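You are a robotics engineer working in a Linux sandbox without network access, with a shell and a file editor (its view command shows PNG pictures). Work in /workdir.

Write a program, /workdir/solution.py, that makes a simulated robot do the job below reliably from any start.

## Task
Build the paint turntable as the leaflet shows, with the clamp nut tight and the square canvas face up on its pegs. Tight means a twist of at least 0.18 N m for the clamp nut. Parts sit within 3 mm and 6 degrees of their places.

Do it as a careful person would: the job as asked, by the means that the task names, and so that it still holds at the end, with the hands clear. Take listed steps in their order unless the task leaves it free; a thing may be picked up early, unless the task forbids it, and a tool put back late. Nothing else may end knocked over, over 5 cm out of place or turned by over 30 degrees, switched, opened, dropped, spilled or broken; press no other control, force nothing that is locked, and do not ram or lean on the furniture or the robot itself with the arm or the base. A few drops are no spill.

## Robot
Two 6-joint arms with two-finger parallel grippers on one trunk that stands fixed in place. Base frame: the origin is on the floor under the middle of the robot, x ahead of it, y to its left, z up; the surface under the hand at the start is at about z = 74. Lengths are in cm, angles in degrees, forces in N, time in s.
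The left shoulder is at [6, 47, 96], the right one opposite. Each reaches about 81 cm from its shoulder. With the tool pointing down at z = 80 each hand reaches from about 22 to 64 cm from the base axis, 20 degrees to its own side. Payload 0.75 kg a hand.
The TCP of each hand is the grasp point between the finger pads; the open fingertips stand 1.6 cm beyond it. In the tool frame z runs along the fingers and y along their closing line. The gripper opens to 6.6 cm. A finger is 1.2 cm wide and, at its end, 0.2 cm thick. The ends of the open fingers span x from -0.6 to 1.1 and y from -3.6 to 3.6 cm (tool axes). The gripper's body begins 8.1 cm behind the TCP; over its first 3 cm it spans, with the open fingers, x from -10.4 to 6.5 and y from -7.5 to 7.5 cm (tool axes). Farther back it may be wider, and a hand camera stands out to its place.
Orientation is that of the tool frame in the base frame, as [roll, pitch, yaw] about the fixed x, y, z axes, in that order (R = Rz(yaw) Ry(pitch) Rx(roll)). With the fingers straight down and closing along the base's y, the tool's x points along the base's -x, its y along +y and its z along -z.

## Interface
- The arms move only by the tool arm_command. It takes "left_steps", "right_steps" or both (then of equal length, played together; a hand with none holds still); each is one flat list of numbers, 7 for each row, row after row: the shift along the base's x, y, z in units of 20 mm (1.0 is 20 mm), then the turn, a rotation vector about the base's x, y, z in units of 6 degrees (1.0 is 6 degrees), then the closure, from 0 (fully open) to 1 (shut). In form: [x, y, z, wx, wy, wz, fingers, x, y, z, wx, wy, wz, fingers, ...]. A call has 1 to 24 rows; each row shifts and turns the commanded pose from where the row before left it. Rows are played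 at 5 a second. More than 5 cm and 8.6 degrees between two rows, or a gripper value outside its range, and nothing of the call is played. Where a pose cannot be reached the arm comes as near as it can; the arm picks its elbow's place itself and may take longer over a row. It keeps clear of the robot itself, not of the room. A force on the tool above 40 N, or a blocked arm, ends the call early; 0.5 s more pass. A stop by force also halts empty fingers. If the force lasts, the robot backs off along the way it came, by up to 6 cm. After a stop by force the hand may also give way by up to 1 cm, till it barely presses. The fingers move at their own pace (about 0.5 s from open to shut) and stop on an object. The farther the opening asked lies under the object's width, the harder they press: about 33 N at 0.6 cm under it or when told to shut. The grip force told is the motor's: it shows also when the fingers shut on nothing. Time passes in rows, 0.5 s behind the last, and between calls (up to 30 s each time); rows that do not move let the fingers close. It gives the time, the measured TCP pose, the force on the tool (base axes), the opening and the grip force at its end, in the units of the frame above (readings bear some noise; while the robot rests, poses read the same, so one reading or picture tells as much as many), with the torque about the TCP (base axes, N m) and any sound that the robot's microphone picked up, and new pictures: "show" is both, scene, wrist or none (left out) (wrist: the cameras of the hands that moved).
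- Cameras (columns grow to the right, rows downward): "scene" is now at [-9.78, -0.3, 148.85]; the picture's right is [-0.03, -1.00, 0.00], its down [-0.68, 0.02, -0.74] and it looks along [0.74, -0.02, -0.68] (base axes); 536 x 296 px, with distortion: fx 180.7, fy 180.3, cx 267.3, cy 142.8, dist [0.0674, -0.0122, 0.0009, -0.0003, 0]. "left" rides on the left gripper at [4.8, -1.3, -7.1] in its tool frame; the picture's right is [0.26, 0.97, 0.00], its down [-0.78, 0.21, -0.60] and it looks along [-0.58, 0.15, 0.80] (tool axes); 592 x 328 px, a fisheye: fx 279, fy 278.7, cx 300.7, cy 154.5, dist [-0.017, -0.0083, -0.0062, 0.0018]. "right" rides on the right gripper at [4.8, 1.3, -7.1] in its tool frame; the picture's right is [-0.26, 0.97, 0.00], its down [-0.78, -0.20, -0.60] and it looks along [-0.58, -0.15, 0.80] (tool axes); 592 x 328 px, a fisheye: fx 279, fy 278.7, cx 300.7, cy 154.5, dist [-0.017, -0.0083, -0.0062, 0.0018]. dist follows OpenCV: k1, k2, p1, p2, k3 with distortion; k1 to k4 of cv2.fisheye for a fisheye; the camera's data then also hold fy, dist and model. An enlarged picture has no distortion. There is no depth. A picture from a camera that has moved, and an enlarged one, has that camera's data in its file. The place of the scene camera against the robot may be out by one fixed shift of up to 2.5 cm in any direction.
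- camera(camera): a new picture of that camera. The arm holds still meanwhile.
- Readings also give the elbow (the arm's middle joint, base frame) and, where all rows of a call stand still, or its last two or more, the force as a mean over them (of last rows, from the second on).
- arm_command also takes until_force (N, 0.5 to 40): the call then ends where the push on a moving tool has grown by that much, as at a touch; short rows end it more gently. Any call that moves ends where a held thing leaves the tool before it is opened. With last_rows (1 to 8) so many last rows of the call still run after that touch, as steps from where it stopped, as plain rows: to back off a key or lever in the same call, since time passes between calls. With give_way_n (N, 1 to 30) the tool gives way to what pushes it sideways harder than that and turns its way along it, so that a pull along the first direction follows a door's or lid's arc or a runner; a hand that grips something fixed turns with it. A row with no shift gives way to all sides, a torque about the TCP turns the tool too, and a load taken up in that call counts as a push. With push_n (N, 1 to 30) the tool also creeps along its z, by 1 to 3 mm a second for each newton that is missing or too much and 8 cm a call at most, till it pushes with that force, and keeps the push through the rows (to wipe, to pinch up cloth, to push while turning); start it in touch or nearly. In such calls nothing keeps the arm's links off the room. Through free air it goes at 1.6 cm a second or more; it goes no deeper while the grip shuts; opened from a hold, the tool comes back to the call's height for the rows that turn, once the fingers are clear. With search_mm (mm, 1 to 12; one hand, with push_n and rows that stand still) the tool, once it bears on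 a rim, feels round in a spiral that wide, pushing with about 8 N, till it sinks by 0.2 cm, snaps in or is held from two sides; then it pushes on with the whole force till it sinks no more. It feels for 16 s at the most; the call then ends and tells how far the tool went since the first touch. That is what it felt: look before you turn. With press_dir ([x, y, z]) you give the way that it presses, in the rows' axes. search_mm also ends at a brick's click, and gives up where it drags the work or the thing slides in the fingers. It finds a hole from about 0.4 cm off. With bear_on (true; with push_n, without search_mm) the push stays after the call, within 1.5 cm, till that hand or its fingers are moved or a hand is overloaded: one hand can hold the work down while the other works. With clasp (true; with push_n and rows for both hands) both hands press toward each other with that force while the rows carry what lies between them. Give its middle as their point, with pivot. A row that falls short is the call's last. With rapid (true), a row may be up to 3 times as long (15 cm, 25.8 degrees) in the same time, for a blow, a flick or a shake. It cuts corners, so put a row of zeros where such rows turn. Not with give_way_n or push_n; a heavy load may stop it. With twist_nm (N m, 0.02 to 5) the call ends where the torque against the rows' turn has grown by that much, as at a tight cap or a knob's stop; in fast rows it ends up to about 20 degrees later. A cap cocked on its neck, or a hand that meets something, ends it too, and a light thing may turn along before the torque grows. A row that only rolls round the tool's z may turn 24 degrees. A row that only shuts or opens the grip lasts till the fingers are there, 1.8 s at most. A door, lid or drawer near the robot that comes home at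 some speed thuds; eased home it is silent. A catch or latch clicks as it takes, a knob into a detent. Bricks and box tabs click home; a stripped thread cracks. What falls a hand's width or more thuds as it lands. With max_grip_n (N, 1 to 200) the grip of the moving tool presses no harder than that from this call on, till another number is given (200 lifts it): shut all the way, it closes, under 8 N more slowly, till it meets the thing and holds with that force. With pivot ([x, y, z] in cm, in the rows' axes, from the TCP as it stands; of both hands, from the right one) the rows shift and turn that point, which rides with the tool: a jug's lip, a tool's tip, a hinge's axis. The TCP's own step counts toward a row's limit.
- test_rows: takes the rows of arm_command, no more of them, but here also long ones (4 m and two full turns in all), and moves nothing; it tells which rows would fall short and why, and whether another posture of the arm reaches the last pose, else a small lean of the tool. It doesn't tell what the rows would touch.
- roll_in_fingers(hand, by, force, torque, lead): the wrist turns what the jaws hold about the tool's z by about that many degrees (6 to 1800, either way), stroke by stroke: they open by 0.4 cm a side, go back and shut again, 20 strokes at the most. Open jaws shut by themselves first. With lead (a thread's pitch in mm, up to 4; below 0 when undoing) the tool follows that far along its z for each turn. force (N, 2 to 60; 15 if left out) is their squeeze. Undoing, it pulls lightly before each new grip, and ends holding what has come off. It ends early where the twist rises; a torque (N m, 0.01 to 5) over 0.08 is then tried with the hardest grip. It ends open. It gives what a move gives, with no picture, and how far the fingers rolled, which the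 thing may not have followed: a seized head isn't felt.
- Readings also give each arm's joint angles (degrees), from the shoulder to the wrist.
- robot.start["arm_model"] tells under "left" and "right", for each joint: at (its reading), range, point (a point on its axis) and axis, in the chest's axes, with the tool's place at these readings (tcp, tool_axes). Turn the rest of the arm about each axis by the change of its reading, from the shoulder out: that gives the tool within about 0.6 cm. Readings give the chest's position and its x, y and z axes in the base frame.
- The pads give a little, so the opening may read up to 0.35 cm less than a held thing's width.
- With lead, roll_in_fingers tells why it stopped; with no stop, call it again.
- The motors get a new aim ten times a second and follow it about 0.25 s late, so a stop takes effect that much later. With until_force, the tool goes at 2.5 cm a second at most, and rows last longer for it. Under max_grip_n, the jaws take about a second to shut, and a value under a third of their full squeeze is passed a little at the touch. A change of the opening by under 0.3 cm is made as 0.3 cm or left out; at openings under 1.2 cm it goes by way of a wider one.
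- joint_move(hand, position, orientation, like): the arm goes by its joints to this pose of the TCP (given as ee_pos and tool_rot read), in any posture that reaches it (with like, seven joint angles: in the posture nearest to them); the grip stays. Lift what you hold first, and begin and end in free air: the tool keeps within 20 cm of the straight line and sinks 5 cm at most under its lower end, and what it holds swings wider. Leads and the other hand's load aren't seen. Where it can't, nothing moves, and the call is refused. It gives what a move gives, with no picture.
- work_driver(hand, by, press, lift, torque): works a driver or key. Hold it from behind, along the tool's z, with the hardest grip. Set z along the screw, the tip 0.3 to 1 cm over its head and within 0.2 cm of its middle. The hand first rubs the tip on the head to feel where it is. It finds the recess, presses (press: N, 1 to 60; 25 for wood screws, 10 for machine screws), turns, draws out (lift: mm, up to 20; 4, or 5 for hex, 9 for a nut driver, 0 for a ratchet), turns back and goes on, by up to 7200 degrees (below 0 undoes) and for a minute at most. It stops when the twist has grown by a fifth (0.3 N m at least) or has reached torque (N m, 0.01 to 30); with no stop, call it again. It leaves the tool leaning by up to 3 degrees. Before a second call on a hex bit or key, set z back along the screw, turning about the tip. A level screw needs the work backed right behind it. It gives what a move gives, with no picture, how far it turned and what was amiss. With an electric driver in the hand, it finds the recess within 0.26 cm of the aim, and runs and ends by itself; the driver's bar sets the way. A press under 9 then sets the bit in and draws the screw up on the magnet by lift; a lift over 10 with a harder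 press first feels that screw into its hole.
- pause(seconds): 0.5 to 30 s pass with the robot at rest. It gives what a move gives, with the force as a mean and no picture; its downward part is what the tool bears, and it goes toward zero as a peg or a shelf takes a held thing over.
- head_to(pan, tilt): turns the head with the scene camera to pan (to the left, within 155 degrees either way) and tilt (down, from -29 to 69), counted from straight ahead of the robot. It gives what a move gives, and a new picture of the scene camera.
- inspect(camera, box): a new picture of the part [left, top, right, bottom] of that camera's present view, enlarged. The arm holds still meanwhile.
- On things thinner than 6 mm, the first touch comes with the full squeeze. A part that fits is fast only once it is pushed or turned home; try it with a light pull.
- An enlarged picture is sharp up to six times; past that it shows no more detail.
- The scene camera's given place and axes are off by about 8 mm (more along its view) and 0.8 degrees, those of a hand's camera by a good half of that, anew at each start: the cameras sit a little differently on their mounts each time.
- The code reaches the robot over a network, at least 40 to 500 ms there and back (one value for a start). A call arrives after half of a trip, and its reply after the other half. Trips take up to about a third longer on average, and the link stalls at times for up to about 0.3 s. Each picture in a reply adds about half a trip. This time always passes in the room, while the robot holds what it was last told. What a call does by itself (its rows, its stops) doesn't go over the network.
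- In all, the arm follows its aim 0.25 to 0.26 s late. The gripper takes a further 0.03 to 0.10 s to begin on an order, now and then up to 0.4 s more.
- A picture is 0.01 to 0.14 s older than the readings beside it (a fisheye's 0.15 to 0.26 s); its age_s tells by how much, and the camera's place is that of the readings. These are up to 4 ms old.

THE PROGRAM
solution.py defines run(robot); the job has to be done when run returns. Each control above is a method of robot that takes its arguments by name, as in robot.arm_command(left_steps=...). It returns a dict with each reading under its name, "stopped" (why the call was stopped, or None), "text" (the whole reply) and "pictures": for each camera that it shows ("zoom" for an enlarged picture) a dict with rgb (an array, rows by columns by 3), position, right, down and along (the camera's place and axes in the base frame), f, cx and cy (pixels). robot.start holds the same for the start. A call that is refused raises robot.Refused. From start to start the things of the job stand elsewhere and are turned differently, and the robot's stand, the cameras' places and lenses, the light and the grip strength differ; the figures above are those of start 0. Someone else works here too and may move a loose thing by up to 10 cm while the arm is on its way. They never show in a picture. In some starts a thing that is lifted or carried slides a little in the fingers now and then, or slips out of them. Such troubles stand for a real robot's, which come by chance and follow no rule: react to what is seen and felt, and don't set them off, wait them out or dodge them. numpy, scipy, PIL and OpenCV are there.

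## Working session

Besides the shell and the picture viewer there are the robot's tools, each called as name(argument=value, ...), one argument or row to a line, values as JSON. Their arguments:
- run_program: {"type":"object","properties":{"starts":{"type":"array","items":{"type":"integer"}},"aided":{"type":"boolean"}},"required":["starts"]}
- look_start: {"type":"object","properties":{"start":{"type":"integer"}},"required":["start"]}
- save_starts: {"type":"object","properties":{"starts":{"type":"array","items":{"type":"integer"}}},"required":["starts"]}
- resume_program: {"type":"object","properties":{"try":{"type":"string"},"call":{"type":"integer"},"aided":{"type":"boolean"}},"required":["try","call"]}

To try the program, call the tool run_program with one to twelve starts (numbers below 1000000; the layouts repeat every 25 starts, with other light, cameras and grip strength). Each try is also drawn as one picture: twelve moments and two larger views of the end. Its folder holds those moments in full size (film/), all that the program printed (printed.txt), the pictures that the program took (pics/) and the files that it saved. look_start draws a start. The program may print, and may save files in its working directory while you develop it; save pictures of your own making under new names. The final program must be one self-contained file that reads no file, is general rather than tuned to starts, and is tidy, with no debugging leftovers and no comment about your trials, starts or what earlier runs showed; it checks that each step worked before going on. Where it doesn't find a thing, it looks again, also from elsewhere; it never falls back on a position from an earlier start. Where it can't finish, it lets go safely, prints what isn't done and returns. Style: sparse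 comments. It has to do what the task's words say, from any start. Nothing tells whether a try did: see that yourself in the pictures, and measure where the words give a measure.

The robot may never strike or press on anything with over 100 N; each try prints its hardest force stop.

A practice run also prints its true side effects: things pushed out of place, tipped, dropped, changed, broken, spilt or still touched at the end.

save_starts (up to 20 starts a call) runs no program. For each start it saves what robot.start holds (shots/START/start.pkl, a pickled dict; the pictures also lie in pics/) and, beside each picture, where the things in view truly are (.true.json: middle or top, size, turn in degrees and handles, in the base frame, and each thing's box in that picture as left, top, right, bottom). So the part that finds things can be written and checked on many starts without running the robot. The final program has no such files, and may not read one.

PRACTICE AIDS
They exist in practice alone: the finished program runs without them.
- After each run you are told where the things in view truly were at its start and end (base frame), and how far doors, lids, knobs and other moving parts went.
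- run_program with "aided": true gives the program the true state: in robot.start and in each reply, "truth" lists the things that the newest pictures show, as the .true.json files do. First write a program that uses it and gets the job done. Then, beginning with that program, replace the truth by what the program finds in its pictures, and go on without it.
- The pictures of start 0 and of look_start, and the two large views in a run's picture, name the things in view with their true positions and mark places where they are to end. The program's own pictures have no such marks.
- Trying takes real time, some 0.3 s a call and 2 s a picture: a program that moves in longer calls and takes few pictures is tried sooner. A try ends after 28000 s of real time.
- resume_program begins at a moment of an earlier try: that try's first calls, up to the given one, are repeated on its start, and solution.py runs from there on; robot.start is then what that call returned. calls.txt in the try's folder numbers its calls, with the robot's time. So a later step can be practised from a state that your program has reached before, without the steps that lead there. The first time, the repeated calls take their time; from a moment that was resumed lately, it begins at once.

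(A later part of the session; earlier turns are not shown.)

```bash
cd /workdir && cat src/a_geom.py src/c_models.py
```

```text
"""Builds the paint turntable. Lengths are in cm, angles in radians unless named otherwise."""
import collections
import copy
import itertools

import cv2
import numpy as np
from scipy.optimize import least_squares
from scipy.spatial import ConvexHull
from scipy.spatial.transform import Rotation

DEG = np.pi / 180
EX, EY, EZ = np.eye(3)
TABLE, BOARD = 74.0, 74.9


class Trouble(Exception):
    """A step did not work."""


# ---------------------------------------------------------------- rigid motions

def unit(v):
    v = np.asarray(v, float)
    return v / np.maximum(np.linalg.norm(v, axis=-1, keepdims=True), 1e-12)


def turn(vector):
    return cv2.Rodrigues(np.asarray(vector, float))[0]


def rotvec(R):
    return Rotation.from_matrix(R).as_rotvec()


def pose(p=(0, 0, 0), R=None):
    T = np.eye(4)
    T[:3, 3] = p
    if R is not None:
        T[:3, :3] = R
    return T


def inv(T):
    return pose(-T[:3, :3].T @ T[:3, 3], T[:3, :3].T)


def apply(T, points):
    return np.asarray(points, float) @ T[:3, :3].T + T[:3, 3]


def spin(angle):
    return pose(R=turn(EZ * angle))


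def shifted(T, d):
    return pose(T[:3, 3] + d, T[:3, :3])


def nudged(T, x):
    return pose(T[:3, 3] + x[:3], turn(x[3:]) @ T[:3, :3])


def offset(T, origin):
    """The shift and turn that lead from origin to T."""
    return np.r_[T[:3, 3] - origin[:3, 3], rotvec(T[:3, :3] @ origin[:3, :3].T)]


def play(pivot, T, sigma):
    """The covariance of T when it may shift along and turn about the axes of the pose `pivot` by sigma."""
    R = pivot[:3, :3]
    A = np.block([[R, np.cross(R.T, T[:3, 3] - pivot[:3, 3]).T], [0 * R, R]])
    return A @ np.diag(np.square(sigma)) @ A.T


def swing(a, b):
    """The shortest turn that lays direction a on direction b."""
    axis = np.cross(a, b)
    if np.linalg.norm(axis) < 1e-9:
        axis = np.cross(a, EX if abs(a[0]) < 0.9 else EY)
    return turn(unit(axis) * angle_between(a, b))


def angle_between(a, b):
    return np.arccos(np.clip(unit(a) @ unit(b), -1, 1))


def heading(v):
    return np.arctan2(v[1], v[0])


def flat(angle):
    return np.array([np.cos(angle), np.sin(angle), 0.0])


def wrap(angle, period=2 * np.pi):
    return (angle + period / 2) % period - period / 2


def level(T, z):
    return pose([T[0, 3], T[1, 3], z], turn(EZ * heading(T[:3, 0])))


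def tool_axes(yaw, lean):
    """Fingers down, then leaning by `lean` toward the heading `yaw`; the closing line stays level."""
    return turn(EZ * yaw) @ turn(EY * (np.pi - lean))


# ---------------------------------------------------------------- the kit's parts and the gripper

PLATE, POST, BOSS, HUB_SEAT, SPINDLE, SLOT = 1.2, 4.0, 1.8, 2.8, 4.6, 12.8


def post_model():
    cheeks = [Hull([np.r_[(u, SLOT + side * v)[::way], z] for u in (9.8, 12.2)
                    for v, z in ((0.59, PLATE), (0.59, POST), (0.385, POST), (0.18, POST - 0.2), (0.18, PLATE))], True)
              for side in (-1, 1) for way in (-1, 1)]
    return Solid([Block((12.21, 12.21, PLATE), (13.39, 13.39, POST))] + cheeks, step=0.25)


def finger_corners(gap, side):
    blade = [(-0.306, 0, 1.7), (0.7, 0, 1.7), (-0.289, 0.181, 1.7), (0.683, 0.181, 1.7),
             (-2.342, 0.567, -4), (1.3, 0.567, -4), (1.825, 2.694, -4), (-1.5, 2.694, -4)]
    root = [(x, u, z) for x, z in ((1.5, -3.5), (2.1, -4.0), (2.2, -8), (-3.3, -8), (-2.3, -3.8)) for u in (0.5, 2.9)]
    return [(np.array(piece) + [0, gap / 2 - 0.01, 0]) * [1, side, 1] for piece in (blade, root)]


class Fingers(Solid):
    """Both fingers in the tool's frame; only the blades' clean edges count as outline."""

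    def __init__(self, gap):
        super().__init__([Hull(finger_corners(gap, side)[0]) for side in (-1, 1)], step=0.07)

    def edges(self, eye):
        found = super().edges(eye)
        return found[(found[:, 2] > -1.8) | ((found[:, 0] < 0) & (found[:, 2] > -3.9))]


PLATE_MODEL = Solid([Block((-14.47, -14.47, 0.3), (14.47, 14.47, PLATE - 0.03))], step=0.25)
SPINDLE_MODEL = Solid([Round(PLATE, 1.66, 2.2), Round(1.66, BOSS, 2.2, 2.06), Round(BOSS, 4.4, 0.6), Round(4.4, SPINDLE, 0.6, 0.46)], step=0.12)
POST_MODEL = post_model()
BASE = Group([(PLATE_MODEL, pose()), (SPINDLE_MODEL, pose())] + [(POST_MODEL, spin(k * np.pi / 2)) for k in range(4)])


FINE_STEP = 0.09
ARM_HALF, ARM_HEIGHT, PEG_HOLE, PIN, SHOULDER = 8.8, 1.2, 6.4, 1.05, 3.28
FLANGE, SQUARE, STUD = 2.5, 3.65, 5.3
WALL_HALF, WALL_HEIGHT, CANVAS_HALF, CANVAS_HEIGHT = 11.95, 11.0, 7.6, 1.66


def square(half, z):
    return loop([(half, half, z), (half, -half, z), (-half, -half, z), (-half, half, z)], FINE_STEP)


def ring_model(height, radius, bevel, bore, chamfer):
    rims = [circle(EZ * z, r, 0.05) for z, r in ((chamfer, bore), (height - chamfer, bore), (height, bore + chamfer))]
    body = Round(0, height - bevel, radius, radius, bore, chamfer)
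    return Solid([body, Round(height - bevel, height, radius, radius - bevel, bore + chamfer)], rims, 0.07)


def arm_model(z0, z1):
    ends = [Block((side * 1.24, -1.2, 0), (side * ARM_HALF, 1.2, ARM_HEIGHT - 0.02)) for side in (-1, 1)]
    holes = [circle([x, 0, z], 0.416, FINE_STEP) for x in (-PEG_HOLE, PEG_HOLE) for z in (0, ARM_HEIGHT - 0.02)]
    return Solid(ends + [Block((-1.24, -1.2, z0), (1.24, 1.2, z1))], holes + [square(0.63, z0), square(0.63, z1)], 0.2)


BEARING_MODEL = ring_model(1.0, 1.6, 0.07, 0.635, 0.105)
WASHER_MODEL = ring_model(0.49, 1.4, 0.05, 0.43, 0.06)
NUT_MODEL = Solid([Round(0, 1.3, 1.572, 1.572, 0.43, 0.01)], [circle(EZ * z, 0.43, 0.04) for z in (0, 1.3)], 0.07)
HUB_MODEL = Solid([Round(0, 1.95, 1.5), Round(1.95, FLANGE, 2.4), Round(SQUARE, 5.13, 0.375), Round(5.13, STUD, 0.375, 0.26)],
                  step=FINE_STEP)
SQUARE_MODEL = Solid([Hull([(x * half, y * half, z) for half, z in ((0.6, FLANGE), (0.6, 3.53), (0.49, SQUARE))
                            for x in (-1, 1) for y in (-1, 1)], True)], step=0.05)
PEG_MODEL = Solid([Round(0, PIN, 0.38), Round(PIN, SHOULDER, 1.15), Round(SHOULDER, 3.76, 0.4), Round(3.76, 4.3, 0.4, 0.15)],
                  step=FINE_STEP)
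YELLOW_MODEL, BLUE_MODEL = arm_model(0, 0.575), arm_model(0.605, ARM_HEIGHT - 0.02)
WALL_MODEL = Solid([Block((-WALL_HALF, -0.15, 0), (WALL_HALF, 0.15, WALL_HEIGHT))], step=0.3)
CANVAS_MODEL = Solid([Block((-CANVAS_HALF, -CANVAS_HALF, 0), (CANVAS_HALF, CANVAS_HALF, CANVAS_HEIGHT))],
                     [square(5.2, 0)[::3]], 0.3)
BOARD_MODEL = Solid([Block((-17, -44, TABLE - BOARD), (17, 44, 0))], step=0.6)
LEAFLET_MODEL = Solid([Hull([(x, y, z) for x, z in ((0, 0), (14.4, 26.3), (14.4, 0)) for y in (-21.5, 21.5)])], step=0.7)
PLATFORM_MODEL = Solid([Block((-25, -61, 70), (17.8, 61, 83.4))])
TABLE_MODEL = Solid([Block((18, -150, 0), (150, 150, TABLE))])
SIDE_WALL_MODEL = Solid([Block((-150, -150, -50), (150, -59, 150))])
HOLDER_MODEL = Solid([Round(0, 1.2, 1.25)])
RACKED_WALLS = [pose([0, -17.9 - 4.5 * k, 0]) for k in range(4)]
RACKED_CANVAS = pose([0, -38.43, CANVAS_HALF], turn(-EX * np.pi / 2))
STATION = Group([(BASE, pose()), (BOARD_MODEL, pose()), (CANVAS_MODEL, RACKED_CANVAS)] + [(WALL_MODEL, T) for T in RACKED_WALLS])
COARSE_STATION = Group([(Solid(PLATE_MODEL.pieces, step=0.6), pose()), (BOARD_MODEL, pose()), (Solid(SPINDLE_MODEL.pieces, step=0.4), pose())]
                       + [(Solid([Block((9.8, 12.2, PLATE), (13.4, 13.4, POST)), Block((12.2, 9.8, PLATE), (13.4, 12.2, POST))], step=0.6),
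                           spin(k * np.pi / 2)) for k in range(4)]
                       + [(Solid(WALL_MODEL.pieces, step=1.5), T) for T in RACKED_WALLS])


def ramp(value, zero, one):
    return np.clip((value - zero) / (one - zero), 0, 1)


# Colours go by log ratios: red to green, blue to green, and brightness to that of the wood.
COLOURS = {
    "yellow": lambda r, b, light: ramp(b, -0.42, -0.6) * ramp(r, -0.03, 0.05) * ramp(r, 0.55, 0.4),
    "blue": lambda r, b, light: ramp(r, -0.1, -0.22) * ramp(b, 0.14, 0.26),
    "red": lambda r, b, light: ramp(r, 0.3, 0.48) * ramp(b, -0.36, -0.2) * ramp(b, 0.3, 0.15),
    "dark": lambda r, b, light: ramp(r - b + 0.25 * (light + 0.6).clip(-1, 0), 0.34, 0.18) * ramp(r, -0.16, -0.07) * ramp(light, -0.15, -0.45),
    "metal": lambda r, b, light: ramp(r - b, 0.27, 0.13) * ramp(r, -0.15, -0.07) * (0.5 + 0.5 * ramp(light, -0.7, -0.3)),
}


FINGERTIP = np.array([0.2, 0, 1.7])
PAD = np.array([(x, 0, z) for z in np.linspace(0.3, 1.7, 15) for x in np.linspace(0.36 * z - 0.91, 0.88 - 0.105 * z, 9)])


def grasp(lean, low, high, floor, along=0.0):
    """A tool pose in a part's frame: the pads bear between the heights low and high, the tips stay above floor."""
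    R = tool_axes(0, lean * DEG)
    pad = PAD @ R.T
    z = max(floor - pad[:, 2].min(), (low + high) / 2 - pad[:, 2].mean())
    bearing = pad[np.abs(z + pad[:, 2] - (low + high) / 2) < (high - low) / 2]
    return pose([along - bearing[:, 0].mean(), 0, z], R)


class Kind:
    """A sort of part. Its origin is the middle of its underside as built in.

    It looks the same after 1/`fold` of a turn (0: after any), lies still at the tilts `rests`,
    and is held across `width` by any of `grasps`.
    """

    def __init__(self, name, solid, width, grasps, colour=None, fold=0, rests=(0,), count=1):
        self.name, self.solid, self.width, self.grasps = name, solid, width, grasps
        self.colour, self.fold, self.count = colour, fold, count
        self.middle = (solid.bounds.lo + solid.bounds.hi) / 2
        self.radius = solid.bounds.hi[0]
        self.long = self.radius > 5
        self.lever = (3, 3, 3) if colour else (0.7 * self.radius, 0.7 * self.radius, self.radius)
        self.cloud = solid.cloud(0.8)
        self.feet = np.outer([-1, 1], EX) * self.radius * (width < 1)
        self.turns = [spin(a) for a in np.linspace(0, 2 * np.pi, fold or 24, endpoint=False)]
        headings = np.arange(0, 180, 5) if self.long else np.arange(0, 360, 20)
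        self.rests = [turn(EZ * a * DEG) @ turn(EX * tilt * DEG) for tilt in rests for a in (headings if tilt or self.long else [0])]

    def nearest(self, goal, T):
        """Of the poses that look like goal, the one closest to T."""
        if not self.fold:
            return pose(goal[:3, 3], swing(T[:3, 2], goal[:3, 2]) @ T[:3, :3])
        return min((goal @ S for S in self.turns), key=lambda G: np.linalg.norm(offset(G, T)[3:]))


LEANS = range(-30, 51, 8)
ARM_GRASPS = [grasp(lean, 0, ARM_HEIGHT, 0.18, along) for lean in LEANS for along in (-4.5, -2.9, 2.9, 4.5)]
EDGE_GRASPS = [pose(CANVAS_HEIGHT / 2 * EZ, turn(EX * side * np.pi / 2)) @ grasp(lean, 5.6, 7.2, 0, along)
               for lean in range(-40, 41, 10) for along in (-2, 0, 2) for side in (-1, 1)]
BEARING = Kind("thrust bearing", BEARING_MODEL, 3.2, [grasp(lean, 0, 1.0, 0.18) for lean in LEANS], "yellow")
HUB = Kind("hub", HUB_MODEL, 4.8, [grasp(lean, 1.95, FLANGE, 0.5) for lean in range(-62, 71, 8)], "metal", rests=(0, 65.3, 127))
YELLOW = Kind("yellow arm", YELLOW_MODEL, 2.4, ARM_GRASPS, "yellow", 2)
BLUE = Kind("blue arm", BLUE_MODEL, 2.4, ARM_GRASPS, "blue", 2)
WASHER = Kind("washer", WASHER_MODEL, 2.8, [grasp(lean, 0, 0.5, 0.06) for lean in LEANS], "dark")
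NUT = Kind("clamp nut", NUT_MODEL, 3.2, [grasp(lean, 0, 1.3, 0.25) for lean in LEANS], "red")
PEG = Kind("peg", PEG_MODEL, 2.32, [grasp(lean, 1.4, SHOULDER, 1.4) for lean in range(-46, 100, 8)], "dark", rests=(0, 90), count=4)
CANVAS = Kind("canvas", CANVAS_MODEL, CANVAS_HEIGHT, EDGE_GRASPS, fold=4)
WALL = Kind("wall", WALL_MODEL, 0.3, [grasp(lean, 9.4, 10.8, 0, along) for lean in range(-32, 41, 8) for along in (-3, 0)],
            fold=2, count=4)
LOOSE = (BEARING, HUB, YELLOW, BLUE, WASHER, NUT, PEG)
SLANTING_GRASPS = {kind: [grasp(lean, 0, height, 0.05) for lean in range(54, 90, 3)]
                   for kind, height in ((BEARING, 1.0), (WASHER, 0.5), (NUT, 1.3))}


class Thing:
    """A part at a pose. A `stray` one hangs at its seat without being home."""

    def __init__(self, kind, T, score=1.0, stray=False):
        self.kind, self.T, self.score, self.stray = kind, T, score, stray

    @property
    def middle(self):
        return apply(self.T, self.kind.middle)


class Seat:
    """Where a part belongs, on the turntable or on the base.

    So far above the seat the part may first touch (`entry`), has to be in line (`catch`), is known to be in (`safe`),
    and is best let go (`rest`). Where the height alone does not tell that it is in, its feet have to be `within` so much.
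    """

    def __init__(self, kind, T, entry, catch, safe, rest=0.0, turning=True, within=(1.0, 1.0)):
        self.kind, self.T, self.turning, self.within = kind, T, turning, within
        self.entry, self.catch, self.safe, self.rest = entry, catch, safe, rest


BEARING_SEAT = Seat(BEARING, pose(EZ * BOSS), 2.8, 2.8, 2.68, 2.3, False)
HUB_PLACE = Seat(HUB, pose(EZ * HUB_SEAT), 1.8, 1.8, 1.0, turning=False)
YELLOW_SEATS = [Seat(YELLOW, pose(EZ * FLANGE) @ spin(k * np.pi / 2), 2.8, 1.15, 0.7) for k in range(2)]
BLUE_SEAT = Seat(BLUE, pose(EZ * FLANGE) @ spin(np.pi / 2), 2.2, 0.58, 0.3)
WASHER_SEAT = Seat(WASHER, pose(EZ * (FLANGE + ARM_HEIGHT)), 1.6, 1.6, 1.1)
NUT_SEAT = Seat(NUT, pose(EZ * (FLANGE + ARM_HEIGHT + 0.5)), 1.1, 1.1, 1.0, 0.6)
PEG_SEATS = [Seat(PEG, spin(k * np.pi / 2) @ pose([PEG_HOLE, 0, FLANGE + ARM_HEIGHT - PIN]), PIN, PIN, 0.88, 0.25) for k in range(4)]
```

```bash
cd /workdir && cat src/e_arm.py src/f_hand.py
```

```text
# ---------------------------------------------------------------- the arms

UPPER, FOREARM, HAND = np.array([5.955, 0, 30.0]), 30.0, 19.98
JOINT_LOW, JOINT_HIGH = np.array([[-170, -100, 15, -168, -100, -168], [170, 68, 170, 168, 120, 168]]) * DEG
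STIFFNESS = np.array([67, 410, 350, 120, 57, 16]) * 100.0
OPENING = 6.6
FINE = (1, 1, 0.3, 3, 3, 3)


def about_y(a):
    return np.array([[np.cos(a), 0, np.sin(a)], [0, 1, 0], [-np.sin(a), 0, np.cos(a)]])


def about_z(a):
    return np.array([[np.cos(a), -np.sin(a), 0], [np.sin(a), np.cos(a), 0], [0, 0, 1]])


def forward(shoulder, q):
    upper = about_z(q[0]) @ about_y(q[1])
    fore = upper @ about_y(q[2])
    tool = fore @ about_z(q[3]) @ about_y(q[4]) @ about_z(q[5])
    return pose(shoulder + upper @ UPPER + fore[:, 2] * FOREARM + tool[:, 2] * HAND, tool)


def inverse(shoulder, T):
    wrist = T[:3, 3] - T[:3, 2] * HAND - shoulder
    upper, kink = np.linalg.norm(UPPER), np.arctan2(UPPER[0], UPPER[2])
    bend = np.arccos(np.clip((wrist @ wrist - upper ** 2 - FOREARM ** 2) / (2 * upper * FOREARM), -1, 1))
    lift = (np.arctan2(np.hypot(*wrist[:2]), wrist[2]) - kink
            - np.arctan2(FOREARM * np.sin(bend), upper + FOREARM * np.cos(bend)))
    M = (about_z(heading(wrist)) @ about_y(lift + bend + kink)).T @ T[:3, :3]
    roll, pitch, twist = np.arctan2(M[1, 2], M[0, 2]), np.arccos(np.clip(M[2, 2], -1, 1)), np.arctan2(M[2, 1], -M[2, 0])
    return np.array([heading(wrist), lift, bend + kink, roll, pitch, twist])


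def jacobian(shoulder, q, point=(0, 0, 0)):
    """How a point of the tool shifts and how the tool turns with each joint."""
    T, waist = forward(shoulder, q), about_z(q[0])
    fore = waist @ about_y(q[1] + q[2]) @ about_z(q[3])
    axes = np.array([EZ, waist[:, 1], waist[:, 1], fore[:, 2], fore[:, 1], T[:3, 2]])
    centres = [shoulder, shoulder, elbow(shoulder, q)] + [apply(T, -HAND * EZ)] * 3
    return np.vstack([np.cross(axes, apply(T, point) - centres).T, axes.T])


def elbow(shoulder, q):
    return shoulder + about_z(q[0]) @ about_y(q[1]) @ UPPER


def between(A, B, step=3.0, turn_step=6 * DEG):
    """Poses along the straight way from A to B, without A."""
    way = offset(B, A)
    n = int(max(np.linalg.norm(way[:3]) / step, np.linalg.norm(way[3:]) / turn_step)) + 1
    return [nudged(A, way * k / n) for k in range(1, n + 1)]


class Friction:
    """Learns by how many degrees the command has to lead each joint.

    The state holds the command's lasting offset (6) and passing twist (3), and for each joint a passing bias,
    its sag per N m of weight, and its friction band either way, at rest and per N m.
    """

    PASSING = np.array([0.22, 0.22, 0.22, 0.06, 0.15, 0.15, 0.15, 0.15, 0.15])
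    SCATTER = np.array([0.07, 0.11, 0.18, 0.22, 0.2, 0.22])

    def __init__(self, shoulder):
        self.shoulder = shoulder
        sag, band, loaded = [0, 0.15, 0.08, 0.26, 0.54, 0], [0.06, 0.39, 0.24, 0.08, 0.12, 0.08], [0, 0.055, 0.025, 0, 0.1, 0]
        self.state = np.r_[np.zeros(15), sag, band, loaded]
        self.cov = np.diag(np.r_[np.full(6, 0.4), self.PASSING, 0.15 * self.state[15:]] ** 2)

    def terms(self, q, way):
        weight = 0.125 * jacobian(self.shoulder, q, -14 * EZ)[2]
        weight[1] -= 0.09 * (about_y(q[1]) @ UPPER)[0]
        J = jacobian(self.shoulder, q)
        back = np.linalg.solve(J.T @ J + 1e-3 * np.eye(6), J.T)
        twist = back[:, 3:] @ forward(self.shoulder, q)[:3, :3]
        way = np.diag(np.broadcast_to(way, 6))
        return np.hstack([back[:, :3] / DEG, twist, twist, np.eye(6), np.diag(weight), way, way * np.abs(weight)])

    def lead(self, q, way):
        return self.terms(q, way) @ self.state * DEG

    def fade(self, travel):
        kept = np.ones(len(self.state))
        kept[6:15] = np.exp(-np.repeat([0.23, 0.04], [3, 6]) - 0.1 * travel / DEG)
        self.state, self.cov = self.state * kept, self.cov * np.outer(kept, kept)
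        self.cov[6:15, 6:15] += np.diag((1 - kept[6:15] ** 2) * self.PASSING ** 2)

    def lose_track(self):
        self.cov[:6, :6] += 0.6 ** 2 * np.eye(6)

    def learn(self, q, way, short):
        """`short` tells how far each joint fell short of its goal q. What falls far short counts for little."""
        short = short / DEG
        went = np.where(way != 0, way, -np.sign(short) * (np.abs(short) > self.SCATTER))
        rows, used = self.terms(q, went), went != 0
        surprise = (short + (self.terms(q, way) - rows) @ self.state)[used]
        spread = rows[used] @ self.cov @ rows[used].T + np.diag(self.SCATTER[used] ** 2)
        spread += np.diag(np.maximum(surprise ** 2 / 6 - np.diag(spread), 0))
        gain = self.cov @ rows[used].T @ np.linalg.inv(spread)
        self.state, self.cov = self.state + gain @ surprise, self.cov - gain @ rows[used] @ self.cov


class Arm:
    """One arm, moved in true poses: `zero` holds what its joint readings lack of the truth."""

    def __init__(self, robot, name):
        self.robot, self.name, self.side = robot, name, 1 if name == "left" else -1
        self.shoulder = np.array([6.0, 47 * self.side, robot.start["chest position"][2]])
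        self.zero, self.friction = np.zeros(6), Friction(self.shoulder)
        self.closure, self.squeeze = 0.0, 200
        self.take(robot.start)
        self.aim = self.led(self.read, 0)

    def take(self, reply):
        """Blends the rounded readings into one set of joint angles."""
        told = {key[len(self.name) + 1:]: value for key, value in reply.items() if key.startswith(self.name + "_")}
        self.told = pose(told["ee_pos"], Rotation.from_euler("xyz", told["tool_rot"], degrees=True).as_matrix())
        q = np.delete(told["joint angles"], 2) * DEG * np.where([1, 0, 0, 1, 0, 1], -self.side, 1)
        weight = np.repeat([1 / 0.012, 1 / (0.05 * DEG)], 3)
        J = jacobian(self.shoulder, q) * weight[:, None]
        miss = offset(self.told, forward(self.shoulder, q)) * weight
        self.read = q + np.linalg.solve(J.T @ J + np.eye(6) / (0.03 * DEG) ** 2, J.T @ miss)
        self.gap, self.grip_force, self.reply = told["finger_gap"], told["gripper_force"], reply

    @property
    def T(self):
        return forward(self.shoulder, self.read + self.zero)

    def joints(self, T):
        return inverse(self.shoulder, T) - self.zero

    def strain(self, q):
        """0 for an easy posture, over 1 for one that is out of reach."""
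        room = np.minimum(q - JOINT_LOW, JOINT_HIGH - q).min() / DEG
        return max(max(55 - q[2] / DEG, 0) ** 2 / 24 ** 2, (20 - room) / 18, (35 - q[4] / DEG) / 21)

    def led(self, q, way):
        """The commanded pose that brings the joints to q when they come the given way."""
        return forward(self.shoulder, q + self.friction.lead(q, way))

    def play(self, aims, **options):
        """Sends the commanded pose through `aims`."""
        poses = [self.aim]
        for aim in aims:
            poses += between(poses[-1], aim, 4.8, 8.4 * DEG)
        rows = [np.r_[offset(b, a) / ([2] * 3 + [6 * DEG] * 3), self.closure] for a, b in zip(poses, poses[1:])]
        for k in range(0, len(rows), 24):
            steps = [float(v) for v in np.concatenate(rows[k:k + 24])]
            self.take(self.robot.arm_command(**{self.name + "_steps": steps}, max_grip_n=self.squeeze, **options))
            if self.reply["stopped"]:
                self.aim = self.led(self.read, 0)
                self.friction.lose_track()
                raise Trouble(f"the {self.name} arm was stopped: {self.reply['stopped']}")
        self.aim = poses[-1]

    def follow(self, path, free=True):
        """Moves through joint angles, leading each joint by its friction, and eases off at the end."""
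        aims, way = [], np.zeros(6)
        self.friction.fade(np.abs(np.array(path) - self.read).max())
        for q, last in zip(path, [self.read] + path):
            way = np.where(np.abs(q - last) > 0.02 * DEG, np.sign(q - last), way)
            aims.append(self.led(q, way))
        self.play(aims + aims[-1:] * 2 + [self.led(path[-1], 0)])
        if free:
            self.friction.learn(path[-1], way, path[-1] - self.read)

    def go(self, *stops, step=3.0, free=True):
        poses = [self.T]
        for T in stops:
            poses += between(poses[-1], T, step)
        path = [self.joints(T) for T in poses[1:]]
        if (np.array(path) < JOINT_LOW + 3 * DEG).any() or (np.array(path) > JOINT_HIGH).any():
            raise Trouble(f"the {self.name} arm cannot reach that far")
        self.follow(path, free)

    def error(self, T, point, weight):
        return offset(T @ pose(point), self.T @ pose(point)) * weight

    def inch(self, T, point=(0, 0, 0), weight=FINE, free=True):
        """A small move with those joints that gain more than their stick-slip spoils."""
        J = jacobian(self.shoulder, self.read + self.zero, point) * np.array(weight)[:, None]
        error, options = self.error(T, point, weight), []
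        for used in itertools.product((0, 1), repeat=6):
            K = J * used
            step = np.linalg.solve(K.T @ K + 1e-2 * np.eye(6), K.T @ error)
            options.append((((K @ step - error) ** 2).sum() + (K ** 2).sum() * (0.07 * DEG) ** 2, step))
        self.follow([self.read + min(options, key=lambda item: item[0])[1]], free)

    def lean_on(self, T, force, point):
        """Moves a point of the tool toward its place in T while it exerts a force, and stays under load."""
        J = jacobian(self.shoulder, self.read + self.zero, point)
        step = np.linalg.solve(J, self.error(T, point, 1)) + J[:3].T @ force / STIFFNESS
        self.play([self.led(self.read + step, np.clip(step / (0.15 * DEG), -1, 1))] * 3)

    def settle(self, T, within=0.06, point=(0, 0, 0), weight=FINE, tries=7, free=True):
        for _ in range(tries):
            miss = np.linalg.norm(self.error(T, point, weight))
            if miss < within:
                return True
            self.go(T, free=free) if miss > 0.5 else self.inch(T, point, weight, free)
        return False

    def fingers(self, gap, squeeze=200):
        self.closure, self.squeeze = float(np.clip(1 - gap / OPENING, 0, 1)), squeeze
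        self.play([self.aim] * 3)

    def rest(self, seconds=0.5):
        self.take(self.robot.pause(seconds=seconds))


def filled(a, b, step):
    """Points all over the faces of a box."""
    axes = [np.linspace(lo, hi, int(np.ceil((hi - lo) / step)) + 1) for lo, hi in zip(a, b)]
    points = np.array(list(itertools.product(*axes)))
    return points[(np.isclose(points, a) | np.isclose(points, b)).any(1)]


HAND_BOXES = [((-3.2, -7.5, -11.1), (2.4, 7.5, -8.1)), ((-10.5, -2.3, -13.5), (-6, 2.3, -8.1)),
              ((3.2, -2.8, -9.5), (6.5, 2.8, -6.3)), ((-6, -2.5, -16), (3, 2.5, -11.1))]
HAND_POINTS = np.vstack([filled(a, b, 1.9) for a, b in HAND_BOXES])
PALM_MODEL = Solid([Block(a, b) for a, b in HAND_BOXES] + [Round(-24, -16, 4)])
FOREARM_MODEL = Solid([Round(0, FOREARM, 3.5)])
HAND_MODEL = Solid(PALM_MODEL.pieces + [Block((-3, -6, -8), (2.2, 6, -1))])


class Hand(Arm):
    """An arm with its camera and its load."""

    def __init__(self, robot, name):
        super().__init__(robot, name)
        self.mount, self.held = np.eye(4), None
        self.lens = View(robot.start["pictures"][name])
        self.lens.T = inv(self.told) @ self.lens.T

    def snap(self, box=None):
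        """A picture with the camera's pose in the tool's frame."""
        if box is None:
            view = View(self.robot.camera(camera=self.name)["pictures"][self.name])
        else:
            view = View(self.robot.inspect(camera=self.name, box=[int(v) for v in box])["pictures"]["zoom"])
        view.T = self.mount @ inv(self.told) @ view.T
        return view

    def look(self, around=None):
        """A picture, enlarged round given points if any. The fingers are blanked out, except in its copy `whole`."""
        box = None
        if around is not None:
            uv = self.lens.pixels(apply(inv(self.T @ self.mount), around))
            half = np.clip(np.ptp(uv, axis=0).max() / 2 + 15, 60, self.lens.height / 2)
            middle = np.clip((uv.min(0) + uv.max(0)) / 2, half, np.array([self.lens.width, self.lens.height]) - half)
            box = np.r_[middle - half, middle + half]
        view = self.snap(box)
        mask = np.zeros_like(view.blind)
        for corners in finger_corners(self.gap, -1) + finger_corners(self.gap, 1):
            points = apply(inv(view.T), np.vstack([np.linspace(a, b, 12) for a, b in itertools.combinations(corners, 2)]))
            uv = view.project(points[points[:, 2] > 0.3]).clip(-4000, 4000)
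            cv2.fillConvexPoly(mask, cv2.convexHull(np.rint(uv).astype(np.int32)), 1)
        view.T = self.T @ view.T
        view.whole = copy.copy(view)
        view.maps, view.blind = {}, view.blind | cv2.dilate(mask, np.ones((int(view.f[0] / 130) * 2 + 1,) * 2, np.uint8))
        return view

    def find_mount(self):
        """Finds where the camera truly sits by the fingers in its pictures."""
        views, left = [], (self.lens.width - self.lens.height) // 2
        for gap in (2.6, 4.6, OPENING):
            self.fingers(gap)
            self.rest()
            views.append(self.snap([left, 0, left + self.lens.height, self.lens.height]))
            views[-1].body = Fingers(self.gap)
        starts = search(views[1], views[1].body, [np.eye(4)], lattice(0.12, 1, 0.8, 1), 3, 6)
        fit = max((Fit(views, None, T, [0.4] * 3 + [0.008] * 3, (8, 4), prior=np.eye(4)) for T in starts), key=lambda f: f.score)
        self.mount = inv(fit.T) @ self.mount
        return fit.score

    def shape(self, gap, tips=0.0):
        """Points on the gripper, each with the room it needs."""
        parts = [(HAND_POINTS, 0.6), (np.outer([-17, -20, -22], EZ), 4.0)]
        for blade, root in (finger_corners(gap, -1), finger_corners(gap, 1)):
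            points = np.vstack([np.linspace(blade[a], blade[b], 12) for a, b in ((0, 4), (1, 5), (2, 7), (3, 6))])
            parts += [(points, tips + 0.08 * (1.7 - points[:, 2])), (root, 0.4)]
        return np.vstack([np.c_[points, np.broadcast_to(room, len(points))] for points, room in parts])

    def sweep(self, joints, shape):
        """The points of a shape and of the forearm in each posture."""
        sets = []
        for q in joints:
            T = forward(self.shoulder, q + self.zero)
            forearm = np.linspace(apply(T, -HAND * EZ), elbow(self.shoulder, q + self.zero), 8)
            sets.append(np.vstack([np.c_[apply(T, shape[:, :3]), shape[:, 3]], np.c_[forearm, np.full(8, 4.0)]]))
        return np.array(sets)

    def load(self):
        """The held part, or nothing, as bodies in the room."""
        return [(self.held.kind.solid, self.T @ self.held.T)] if self.held else []

    def bodies(self, T, gap):
        return [(Solid([Hull(corners) for side in (-1, 1) for corners in finger_corners(gap, side)]), T), (PALM_MODEL, T)]

    def forearm(self):
        wrist = apply(self.T, -HAND * EZ)
        return FOREARM_MODEL, pose(wrist, swing(EZ, unit(elbow(self.shoulder, self.read + self.zero) - wrist)))

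    def finger_bodies(self):
        return self.bodies(self.T, self.gap)[:1]

    def crooked(self):
        """Whether the fingers hold a loose part by its edges instead of its sides."""
        kind, closing = self.held.kind, self.held.T[1, :3]
        return kind in LOOSE and (self.gap > kind.width + 0.02 or np.hypot(closing[0] * kind.long, closing[2]) > 0.12)

    def gripping(self, width):
        return max(width - 0.5, 0.08) < self.gap < width + 0.9
```

```bash
cd /workdir && cat src/h_handle.py
```

```text
# ---------------------------------------------------------------- taking and setting down

SOFT_GRIP, LIGHT_GRIP = 9, 2


def retreat(tool, kind=None):
    """The way by which a hand comes and goes, so that its camera keeps the part in view."""
    return -tool[:3, 2] if kind is CANVAS else unit(EZ - 2 * tool[:3, 2])


class Handler(Bench):
    """Finds loose parts, takes them and sets them down."""

    def blinds(self):
        """What may hide a loose part from a camera."""
        return Group([(PLATFORM_MODEL, pose()), (LEAFLET_MODEL, self.leaflet)]
                     + self.fixed_bodies()[1:] + self.rotor_bodies()
                     + [(thing.kind.solid, thing.T) for thing in self.things if thing.kind not in LOOSE])

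    def wanted(self, kind):
        return kind.count - sum(thing.kind is kind for thing in self.on_base + self.on_rotor)

    def found(self, kind):
        """The known parts of a kind that are still to be built in; a stray one comes before all others."""
        things = [thing for thing in self.things if thing.kind is kind]
        return [thing for thing in things if thing.stray] or things

    def loose_in(self, view, centre, halves, kinds):
        plan = Plan(view, centre, halves, self.ground, self.blinds())
        return [thing for kind in kinds if self.wanted(kind) for thing in plan.find(kind, 3 + kind.count)
                if not any(kind is ghost.kind and np.linalg.norm(thing.middle - ghost.middle) < 2 for ghost in self.ghosts)]

    def survey(self, rows=(12, 42)):
        """Finds the loose parts from the head."""
        self.park()
        found = []
        for x, y in itertools.product((-10, 12), rows):
            centre, halves = apply(self.ground.board, [x, y, 0]), np.array([14, 19])
            found += self.loose_in(self.overview(centre + Block(np.r_[-halves, -1], np.r_[halves, 3]).corners), centre, halves, LOOSE)
        self.things = [thing for thing in self.things if thing.kind not in LOOSE] + sort_out(found, self.wanted)

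    def hover(self, hand, point, distance=7.0):
        """Brings a hand to where its camera looks down at a point."""
        for lean in range(10, 70, 8):
            T = pose(point, tool_axes(heading(point - hand.shoulder), lean * DEG))
            T = shifted(T, retreat(T) * distance)
            if hand.strain(hand.joints(T)) < 0.6 and self.room(hand, [hand.joints(T)], hand.shape(OPENING), self.bodies())[0][0] > 1:
                break
        self.park(self.other(hand))
        hand.closure = 0.0
        self.travel(hand, T)

    def hunt(self, kind):
        """Looks all over the table for a missing part, first from the head and then from the hands."""
        self.survey((-48, -18, 12, 42))
        for x, y in ((-14, 44), (-14, 24), (6, 44), (6, 24), (-10, 4), (8, 4), (-12, -16), (8, -16)):
            if self.found(kind):
                return
            hand, centre = self.left if y > 0 else self.right, apply(self.ground.board, [x, y, 0])
            try:
                self.hover(hand, centre, 19)
            except Trouble:
                continue
            found = [thing for thing in self.loose_in(hand.look(), centre, np.array([14, 14]), [kind]) if thing.score > 0.3]
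            self.things = sort_out(self.things + found, self.wanted)

    def spot(self, view, thing, scope):
        """Looks for a part within `scope` of where it was, and notes where it is."""
        kind = thing.kind
        self.last_view = view  #dev
        if thing.stray:
            return True
        if kind not in LOOSE:
            return self.spot_racked(view, thing, scope)
        halves = np.full(2, scope + kind.radius + 2.5)
        plan = Plan(view, thing.middle, halves, self.ground, self.blinds(), 0.08 if scope < 4 and not kind.long else 0.12)
        found = [other for other in plan.find(kind, 4) + [plan.track(thing, 0.8)]
                 if np.linalg.norm(other.middle - thing.middle) < scope and other.score > 0.25
                 and all(np.linalg.norm(other.middle - known.middle) > 1.5 for known in self.things if known is not thing)]
        if found:
            best = max(found, key=lambda other: other.score - 0.03 * np.linalg.norm(other.middle - thing.middle))
            thing.T, thing.score = kind.nearest(best.T, thing.T), best.score
        return bool(found)

    def spot_racked(self, view, thing, scope):
        screen = Group([(other.kind.solid, other.T) for other in self.things if other is not thing and other.kind not in LOOSE])
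        shifts = lattice(0.2, scope, 0.5, 0.3) @ self.ground.board[:3, :3].T
        starts = [thing.T] + search(view, thing.kind.solid, [thing.T], shifts, 2, 3, screen)
        foot = pose([*thing.middle[:2], BOARD], self.ground.board[:3, :3])
        sigma = play(foot, thing.T, [1, 0.25, 0.2, 0.04, 0.01, 0.015])
        fit = max((Fit([view], thing.kind.solid, T, sigma, (6, 3), thing.T, screen) for T in starts), key=lambda f: f.score)
        if fit.score > 0.35:
            thing.T, thing.score = fit.T, fit.score
        return fit.score > 0.35

    def ways(self, hand, kind, T, opening, grasps=None, without=None, by=0.0):
        """For each grasp the cost and the tool pose of the best way to apply it to a part at T, the turntable turned `by`."""
        tools = [T @ S @ G for G in grasps or kind.grasps for S in kind.turns]
        cost = np.array([1.5 * (1 + tool[2, 2]) if tool[2, 2] < 0.1 else np.inf for tool in tools])
        for i in np.flatnonzero(np.isfinite(cost)):
            q = hand.joints(tools[i])
            cost[i] += 3 * hand.strain(q) + 0.1 * abs(q[5]) if hand.strain(q) <= 1 else np.inf
            cost[i] += sum(2 for B in self.blunders if np.linalg.norm(offset(tools[i], B) / np.repeat([3, 25 * DEG], 3)) < 1)
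        shape, standing = hand.shape(min(kind.width + opening, OPENING)), self.standing()
        floors = [body for body in standing if body[0] in (TABLE_MODEL, BOARD_MODEL, PLATE_MODEL)]
        built = [body for body in standing if body[0] not in (TABLE_MODEL, BOARD_MODEL, PLATE_MODEL)]
        built += self.rotor_bodies(by)
        for up, back in ((0, 0), (0, 2.5), (4.5, 0), (0, 2.8 if kind is CANVAS else 6), (2.2, 0)):
            rows = cost.reshape(-1, len(kind.turns))
            rows[rows > rows.min(1, keepdims=True) + (2.5 if up or back else 1e3)] = np.inf
            some = np.flatnonzero(np.isfinite(cost))
            if not len(some):
                break
            postures = [hand.joints(shifted(tools[i], up * EZ + back * retreat(tools[i], kind))) for i in some]
            low, spare, free = self.room(hand, postures, shape, floors * (not up), built + [(kind.solid, T)] * (not up), self.lying(without))
            cost[some] += 6 * ramp(low, 0.04, -0.12) + 0.5 * ramp(spare, 0.7, 0) + 2.5 * ramp(free, 1.1, 0.1) ** 2
            cost[some[(np.minimum(spare, low) < -0.12) | (free < 0.1) | (np.array([hand.strain(q) for q in postures]) > 1)]] = np.inf
        rows = cost.reshape(-1, len(kind.turns))
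        return rows.min(1), [tools[i * len(kind.turns) + k] for i, k in enumerate(rows.argmin(1))]

    def pick(self, hand, thing, G):
        """Takes a part with grasp G. Returns False if the part turns out not to be where it was thought to be."""
        kind = thing.kind
        for distance, scope in ((7.0, 3.0), (2.5, 1.2)):
            options = [(*self.ways(hand, kind, thing.T, opening, [G], thing), opening) for opening in (1.2, 2.0)]
            cost, (tool,), opening = min(options, key=lambda option: option[0][0] - 0.3 * option[2])
            if np.isinf(cost[0]):
                return False
            hand.closure = 1 - min(kind.width + opening, OPENING) / OPENING
            self.travel(hand, shifted(tool, retreat(tool, kind) * distance))
            before, wide = thing.T, hand.look() if scope > 2 or kind.long else None
            near = wide if kind.long else hand.look(thing.middle + lattice(1, 1, 1, 0) * (scope + kind.radius + 1))
            if not (self.spot(near, thing, scope) or self.spot(wide or hand.look(), thing, 13)):
                self.ghosts.append(thing)
                raise Trouble(f"the {kind.name} is not where it was")
            if np.linalg.norm(thing.T[:3, 3] - before[:3, 3]) > scope or angle_between(thing.T[:3, 2], before[:3, 2]) > 0.2 + 0.07 * scope:
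                return False
            for other in self.things:
                if scope > 2 and other is not thing and other.kind in LOOSE and np.linalg.norm(other.middle - thing.middle) < 12:
                    self.spot(wide, other, 1.5)
        tool = thing.T @ inv(before) @ tool
        hand.go(shifted(tool, 0.1 * EZ), step=1.2)
        hand.settle(tool, 0.15, weight=(1, 1, 1.5, 1, 1, 1), tries=5)
        if hand.T[2, 3] < tool[2, 3] + 0.45:
            hand.fingers(0, SOFT_GRIP)
        if hand.closure < 1 or not hand.gripping(kind.width):
            self.blunders.append(tool)
            hand.fingers(kind.width + opening)
            hand.go(shifted(hand.T, retreat(tool, kind) * 6), step=1.5)
            raise Trouble(f"the fingers missed the {kind.name}")
        hand.fingers(0)
        self.things.remove(thing)
        hand.held = Thing(kind, inv(G))
        self.lift(hand, 4.5)
        self.check_load(hand, [self.load_view(hand)], askew=30 * DEG * hand.crooked())
        return True

    def lift(self, hand, by):
        hand.follow([self.raised(hand, hand.T, hand.T[2, 3] + z) for z in np.arange(1.5, by + 0.1, 1.5)])

    def let_go(self, hand, opening=0.9):
        kind, hand.held = hand.held.kind, None
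        hand.fingers(kind.width + opening)
        hand.go(shifted(hand.T, retreat(hand.T, kind) * (2.8 if kind is CANVAS else 4.5)), step=1.5, free=False)

    def put_down(self, hand, goal, tool):
        """Sets the held part down on the ground."""
        kind = hand.held.kind
        self.travel(hand, shifted(self.aimed(hand, goal, tool), (3 if kind in LOOSE else 4.5) * EZ))
        self.check_load(hand, [self.load_view(hand)], askew=7 * DEG * hand.crooked())
        tool = self.aimed(hand, goal)
        hand.go(shifted(tool, 0.25 * EZ), step=1.2)
        hand.settle(shifted(tool, 0.03 * EZ), 0.1, weight=(0.3, 0.3, 1, 1.5, 1.5, 0.5), tries=4, free=False)
        T = hand.T @ hand.held.T
        if kind in LOOSE:
            R = swing(T[:3, 2], max((R[:, 2] for R in kind.rests), key=lambda axis: axis @ T[:3, 2])) @ T[:3, :3]
            T = self.ground.dropped(kind, pose(apply(T, kind.middle) - R @ kind.middle, R))
        self.things.append(Thing(kind, T))
        self.let_go(hand, 0.9 + hand.crooked())

    def load_view(self, hand):
        return hand.look(None if hand.held.kind.long else apply(hand.T @ hand.held.T, hand.held.kind.solid.bounds.corners * 1.3))

    def check_load(self, hand, views, screen=(), aside=0.04, askew=0.0):
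        """Measures how the held part sits in the fingers; it may be off their middle by `aside` and their faces by `askew`."""
        kind, T, views = hand.held.kind, hand.T @ hand.held.T, [view.whole for view in views]
        if not hand.gripping(kind.width):
            hand.held = None
            raise Trouble(f"the {kind.name} slipped out of the fingers")
        screen = Group(hand.finger_bodies() + list(screen))
        body = Squashed(kind.solid, min((hand.gap + 0.18) / kind.width, 1)) if kind is WASHER else kind.solid
        pad = hand.T @ pose([0.2, 0, 1.1])
        starts = [pad @ pose(R=turn(way)) @ inv(pad) @ T for way in lattice(8 * DEG, askew, 17 * DEG, askew)]
        shifts = lattice(0.2 if askew else 0.1, 0.7, aside, 0.7) @ pad[:3, :3].T
        starts = [T] + search(views[0], body, starts, shifts, int(views[0].f[0] / 150) + 1, 3, screen)
        sigma = play(pad, T, [0.4, aside, 0.4, 0.025 + askew, 0.2, 0.025 + askew])
        fit = max((Fit(views, body, S, sigma, (int(views[0].f[0] / 70) + 4, 4), T, screen) for S in starts), key=lambda f: f.score)
        hand.held = Thing(kind, inv(hand.T) @ fit.T, fit.score)
        self.last_view = views[-1]  #dev
        return fit.score

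    def check_base(self, hand, views):
        """Measures the base's pose as this hand finds it."""
        body = Group(self.fixed_parts())
        screen = Group(hand.load() + self.rotor_bodies())
        starts = [self.base] + search(views[0], body, [self.anchor], lattice(0.15, 0.3, 0.3, 0.3), 3, 2, screen)
        sigma = [0.3, 0.3, 0.3, 0.012, 0.012, 0.012]
        fit = max((Fit(views[:1], body, T, sigma, (8, 4), self.anchor, screen) for T in starts), key=lambda f: f.score)
        if fit.score < 0.25:
            raise Trouble("the base is not where it was")
        if fit.score > 0.4:
            self.ground.base = Fit(views, body, fit.T, sigma, (8, 4), self.anchor, screen).T if len(views) > 1 else fit.T
        return fit.score

    def base_view(self, margin=0.0):
        view = self.overview(apply(self.anchor, Block((-15 - margin, -15 - margin, 0), (15 + margin, 15 + margin, 14)).corners))
        view.screen = Group([body for hand in self.hands for body in hand.bodies(hand.T, hand.gap) + [hand.forearm()]])
        return view

    def align_head(self):
        """Makes the head's close pictures agree with the hands on the base's place."""
        self.anchor = self.base
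        fit = Fit([self.base_view()], Group(self.fixed_parts()), self.anchor, [0.5, 0.5, 0.5, 0.003, 0.003, 0.01], (6, 3, 3),
                  screen=Group(self.rotor_bodies()))
        if fit.score > 0.5:
            self.head = self.anchor @ inv(fit.T) @ self.head

    def witness(self):
        """A close picture from the head, by which the base is found anew."""
        body = Group(self.fixed_parts())
        for scope, step, turns in ((0.6, 0.15, [0]), (12, 0.4, range(-30, 31, 3))):
            view = self.base_view(scope)
            screen = Group(self.left.load() + self.right.load() + self.rotor_bodies() + self.lying())
            starts = search(view, body, [self.anchor @ spin(a * DEG) for a in turns], lattice(step, scope, scope, 0), 2, 3, screen)
            fit = max((Fit([view], body, T, [0.5, 0.5, 0.01, 0.0005, 0.0005, 0.02], (5, 3), screen=screen) for T in starts),
                      key=lambda f: f.score)
            print('witness %.2f' % fit.score, fit.count, show(offset(fit.T, self.anchor)))  #dev
            if fit.score > 0.5:
                self.ground.base = self.anchor = level(fit.T, BOARD)
                return view
        raise Trouble("the base is not to be seen")

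    def witnesses(self):
        """Close pictures from the head and from the left hand, both placed by the base that they show."""
        place, right = apply(self.anchor, [-9, 33, 24]), self.right
        if np.linalg.norm(self.left.T[:3, 3] - place) > 3:
            self.left.closure = 0.0
            self.travel(self.left, pose(place, tool_axes(heading(self.anchor[:3, 3] - place), 15 * DEG)))
        views = [self.witness()]
        view = self.left.look(apply(self.anchor, Block((-14, -14, 0), (14, 14, 13)).corners))
        view.whole, view.screen = view, Group(right.bodies(right.T, right.gap) + [right.forearm()])
        screen = Group(right.load() + self.rotor_bodies() + self.fixed_bodies()[len(BASE.members):] + self.lying())
        starts = search(view, BASE, [self.anchor], lattice(0.2, 0.8, 0.8, 0.8), 2, 3, screen)
        fit = max((Fit([view], BASE, T, [0.4] * 3 + [0.008] * 3, (6, 3, 3), self.anchor, screen) for T in starts), key=lambda f: f.score)
        print('left sees %.2f' % fit.score, fit.count, show(offset(fit.T, self.anchor)))  #dev
        view.T = self.anchor @ inv(fit.T) @ view.T
        return views + [view] * bool(fit.score > 0.4)

    def check_rotor(self, hand, views, scope):
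        """Measures the turntable's pose, which may have turned by `scope`."""
        body, T = Group(self.turning_parts()), self.base @ pose(EZ * HUB_SEAT) @ spin(heading(self.rotor[:3, 0]))
        screen = Group(hand.load() + [(HAND_MODEL, self.other(hand).T)])
        turned = [T @ spin(a) for a in lattice(3 * DEG, scope)[:, 0]]
        starts = [T] + search(views[0], body, turned, lattice(0.1, 0.11, 0.11, 0.11), int(views[0].f[0] / 200) + 1, 3, screen)
        sigma = play(T, T, [0.06, 0.06, 0.04, 0.008, 0.008, 0.5])
        reaches = (int(views[-1].f[0] / 100) + 4, 4)
        fit = max((Fit(views, body, S, sigma, reaches, T, screen) for S in starts), key=lambda f: f.score)
        if fit.score > 0.3:
            self.rotor = inv(self.base) @ fit.T
        self.last_view = views[-1]  #dev
        return fit.score

    def aimed(self, hand, goal, tool=None):
        """The tool pose near `tool` that brings the held part to goal."""
        return hand.held.kind.nearest(goal, (hand.T if tool is None else tool) @ hand.held.T) @ inv(hand.held.T)

    def lower(self, hand, tool, entry, patience=3):
        """Eases the held part down to its seat, which it may first touch `entry` above it. Returns the height left."""
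        point, lever = hand.held.T[:3, 3], hand.held.kind.lever
        tool = shifted(tool, -0.06 * flat(heading(tool[:3, 3] - hand.shoulder)))
        stuck, waited, lowest = 0, 0, np.inf
        while True:
            miss = hand.error(tool, point, 1)
            height = -miss[2]
            if height > entry + 0.05 and np.linalg.norm(miss * (1, 1, 0, 0, 0, lever[2] - 3)) > 0.1 and waited < 6:
                waited += 1
                hand.inch(shifted(tool, EZ * max(height - 0.1, entry + 0.3)), point, (1, 1, 0.3) + lever)
                continue
            stuck, lowest = (0, height) if height < lowest - 0.08 else (stuck + 1, lowest)
            if height < 0.1 or stuck >= patience + 3 * (height > entry + 0.15):
                return height
            step = (0.22 if height > entry - 0.6 else 0.4) + 0.05 * stuck
            hand.inch(shifted(tool, EZ * max(height - step, -0.15)), point, (1, 1, 1) + lever, free=height > entry + 0.15)

    def press(self, hand, R, tip, goal, most):
        """Bears straight down with a point of the tool till it sinks no more. Returns its height over the point `goal`."""
        force, aside, stuck, lowest = 0.0, np.zeros(3), 0, np.inf
        while stuck < 2:
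            height = apply(hand.T, tip)[2] - goal[2]
            if height < -0.5:
                break
            target = goal + EZ * max(height - 0.35, -0.4)
            hand.lean_on(pose(target + aside - R @ tip, R), -EZ * force, tip)
            short = target - apply(hand.T, tip)
            stuck, lowest = (stuck + (force >= most), lowest) if height > lowest - 0.1 else (0, height)
            force, aside = np.clip(force - 11 * short[2], 0, most), np.clip(aside + 0.6 * short * [1, 1, 0], -0.6, 0.6)
        height = apply(hand.T, tip)[2] - goal[2]
        hand.lean_on(hand.T, -EZ * force / 3, tip)
        return height
```

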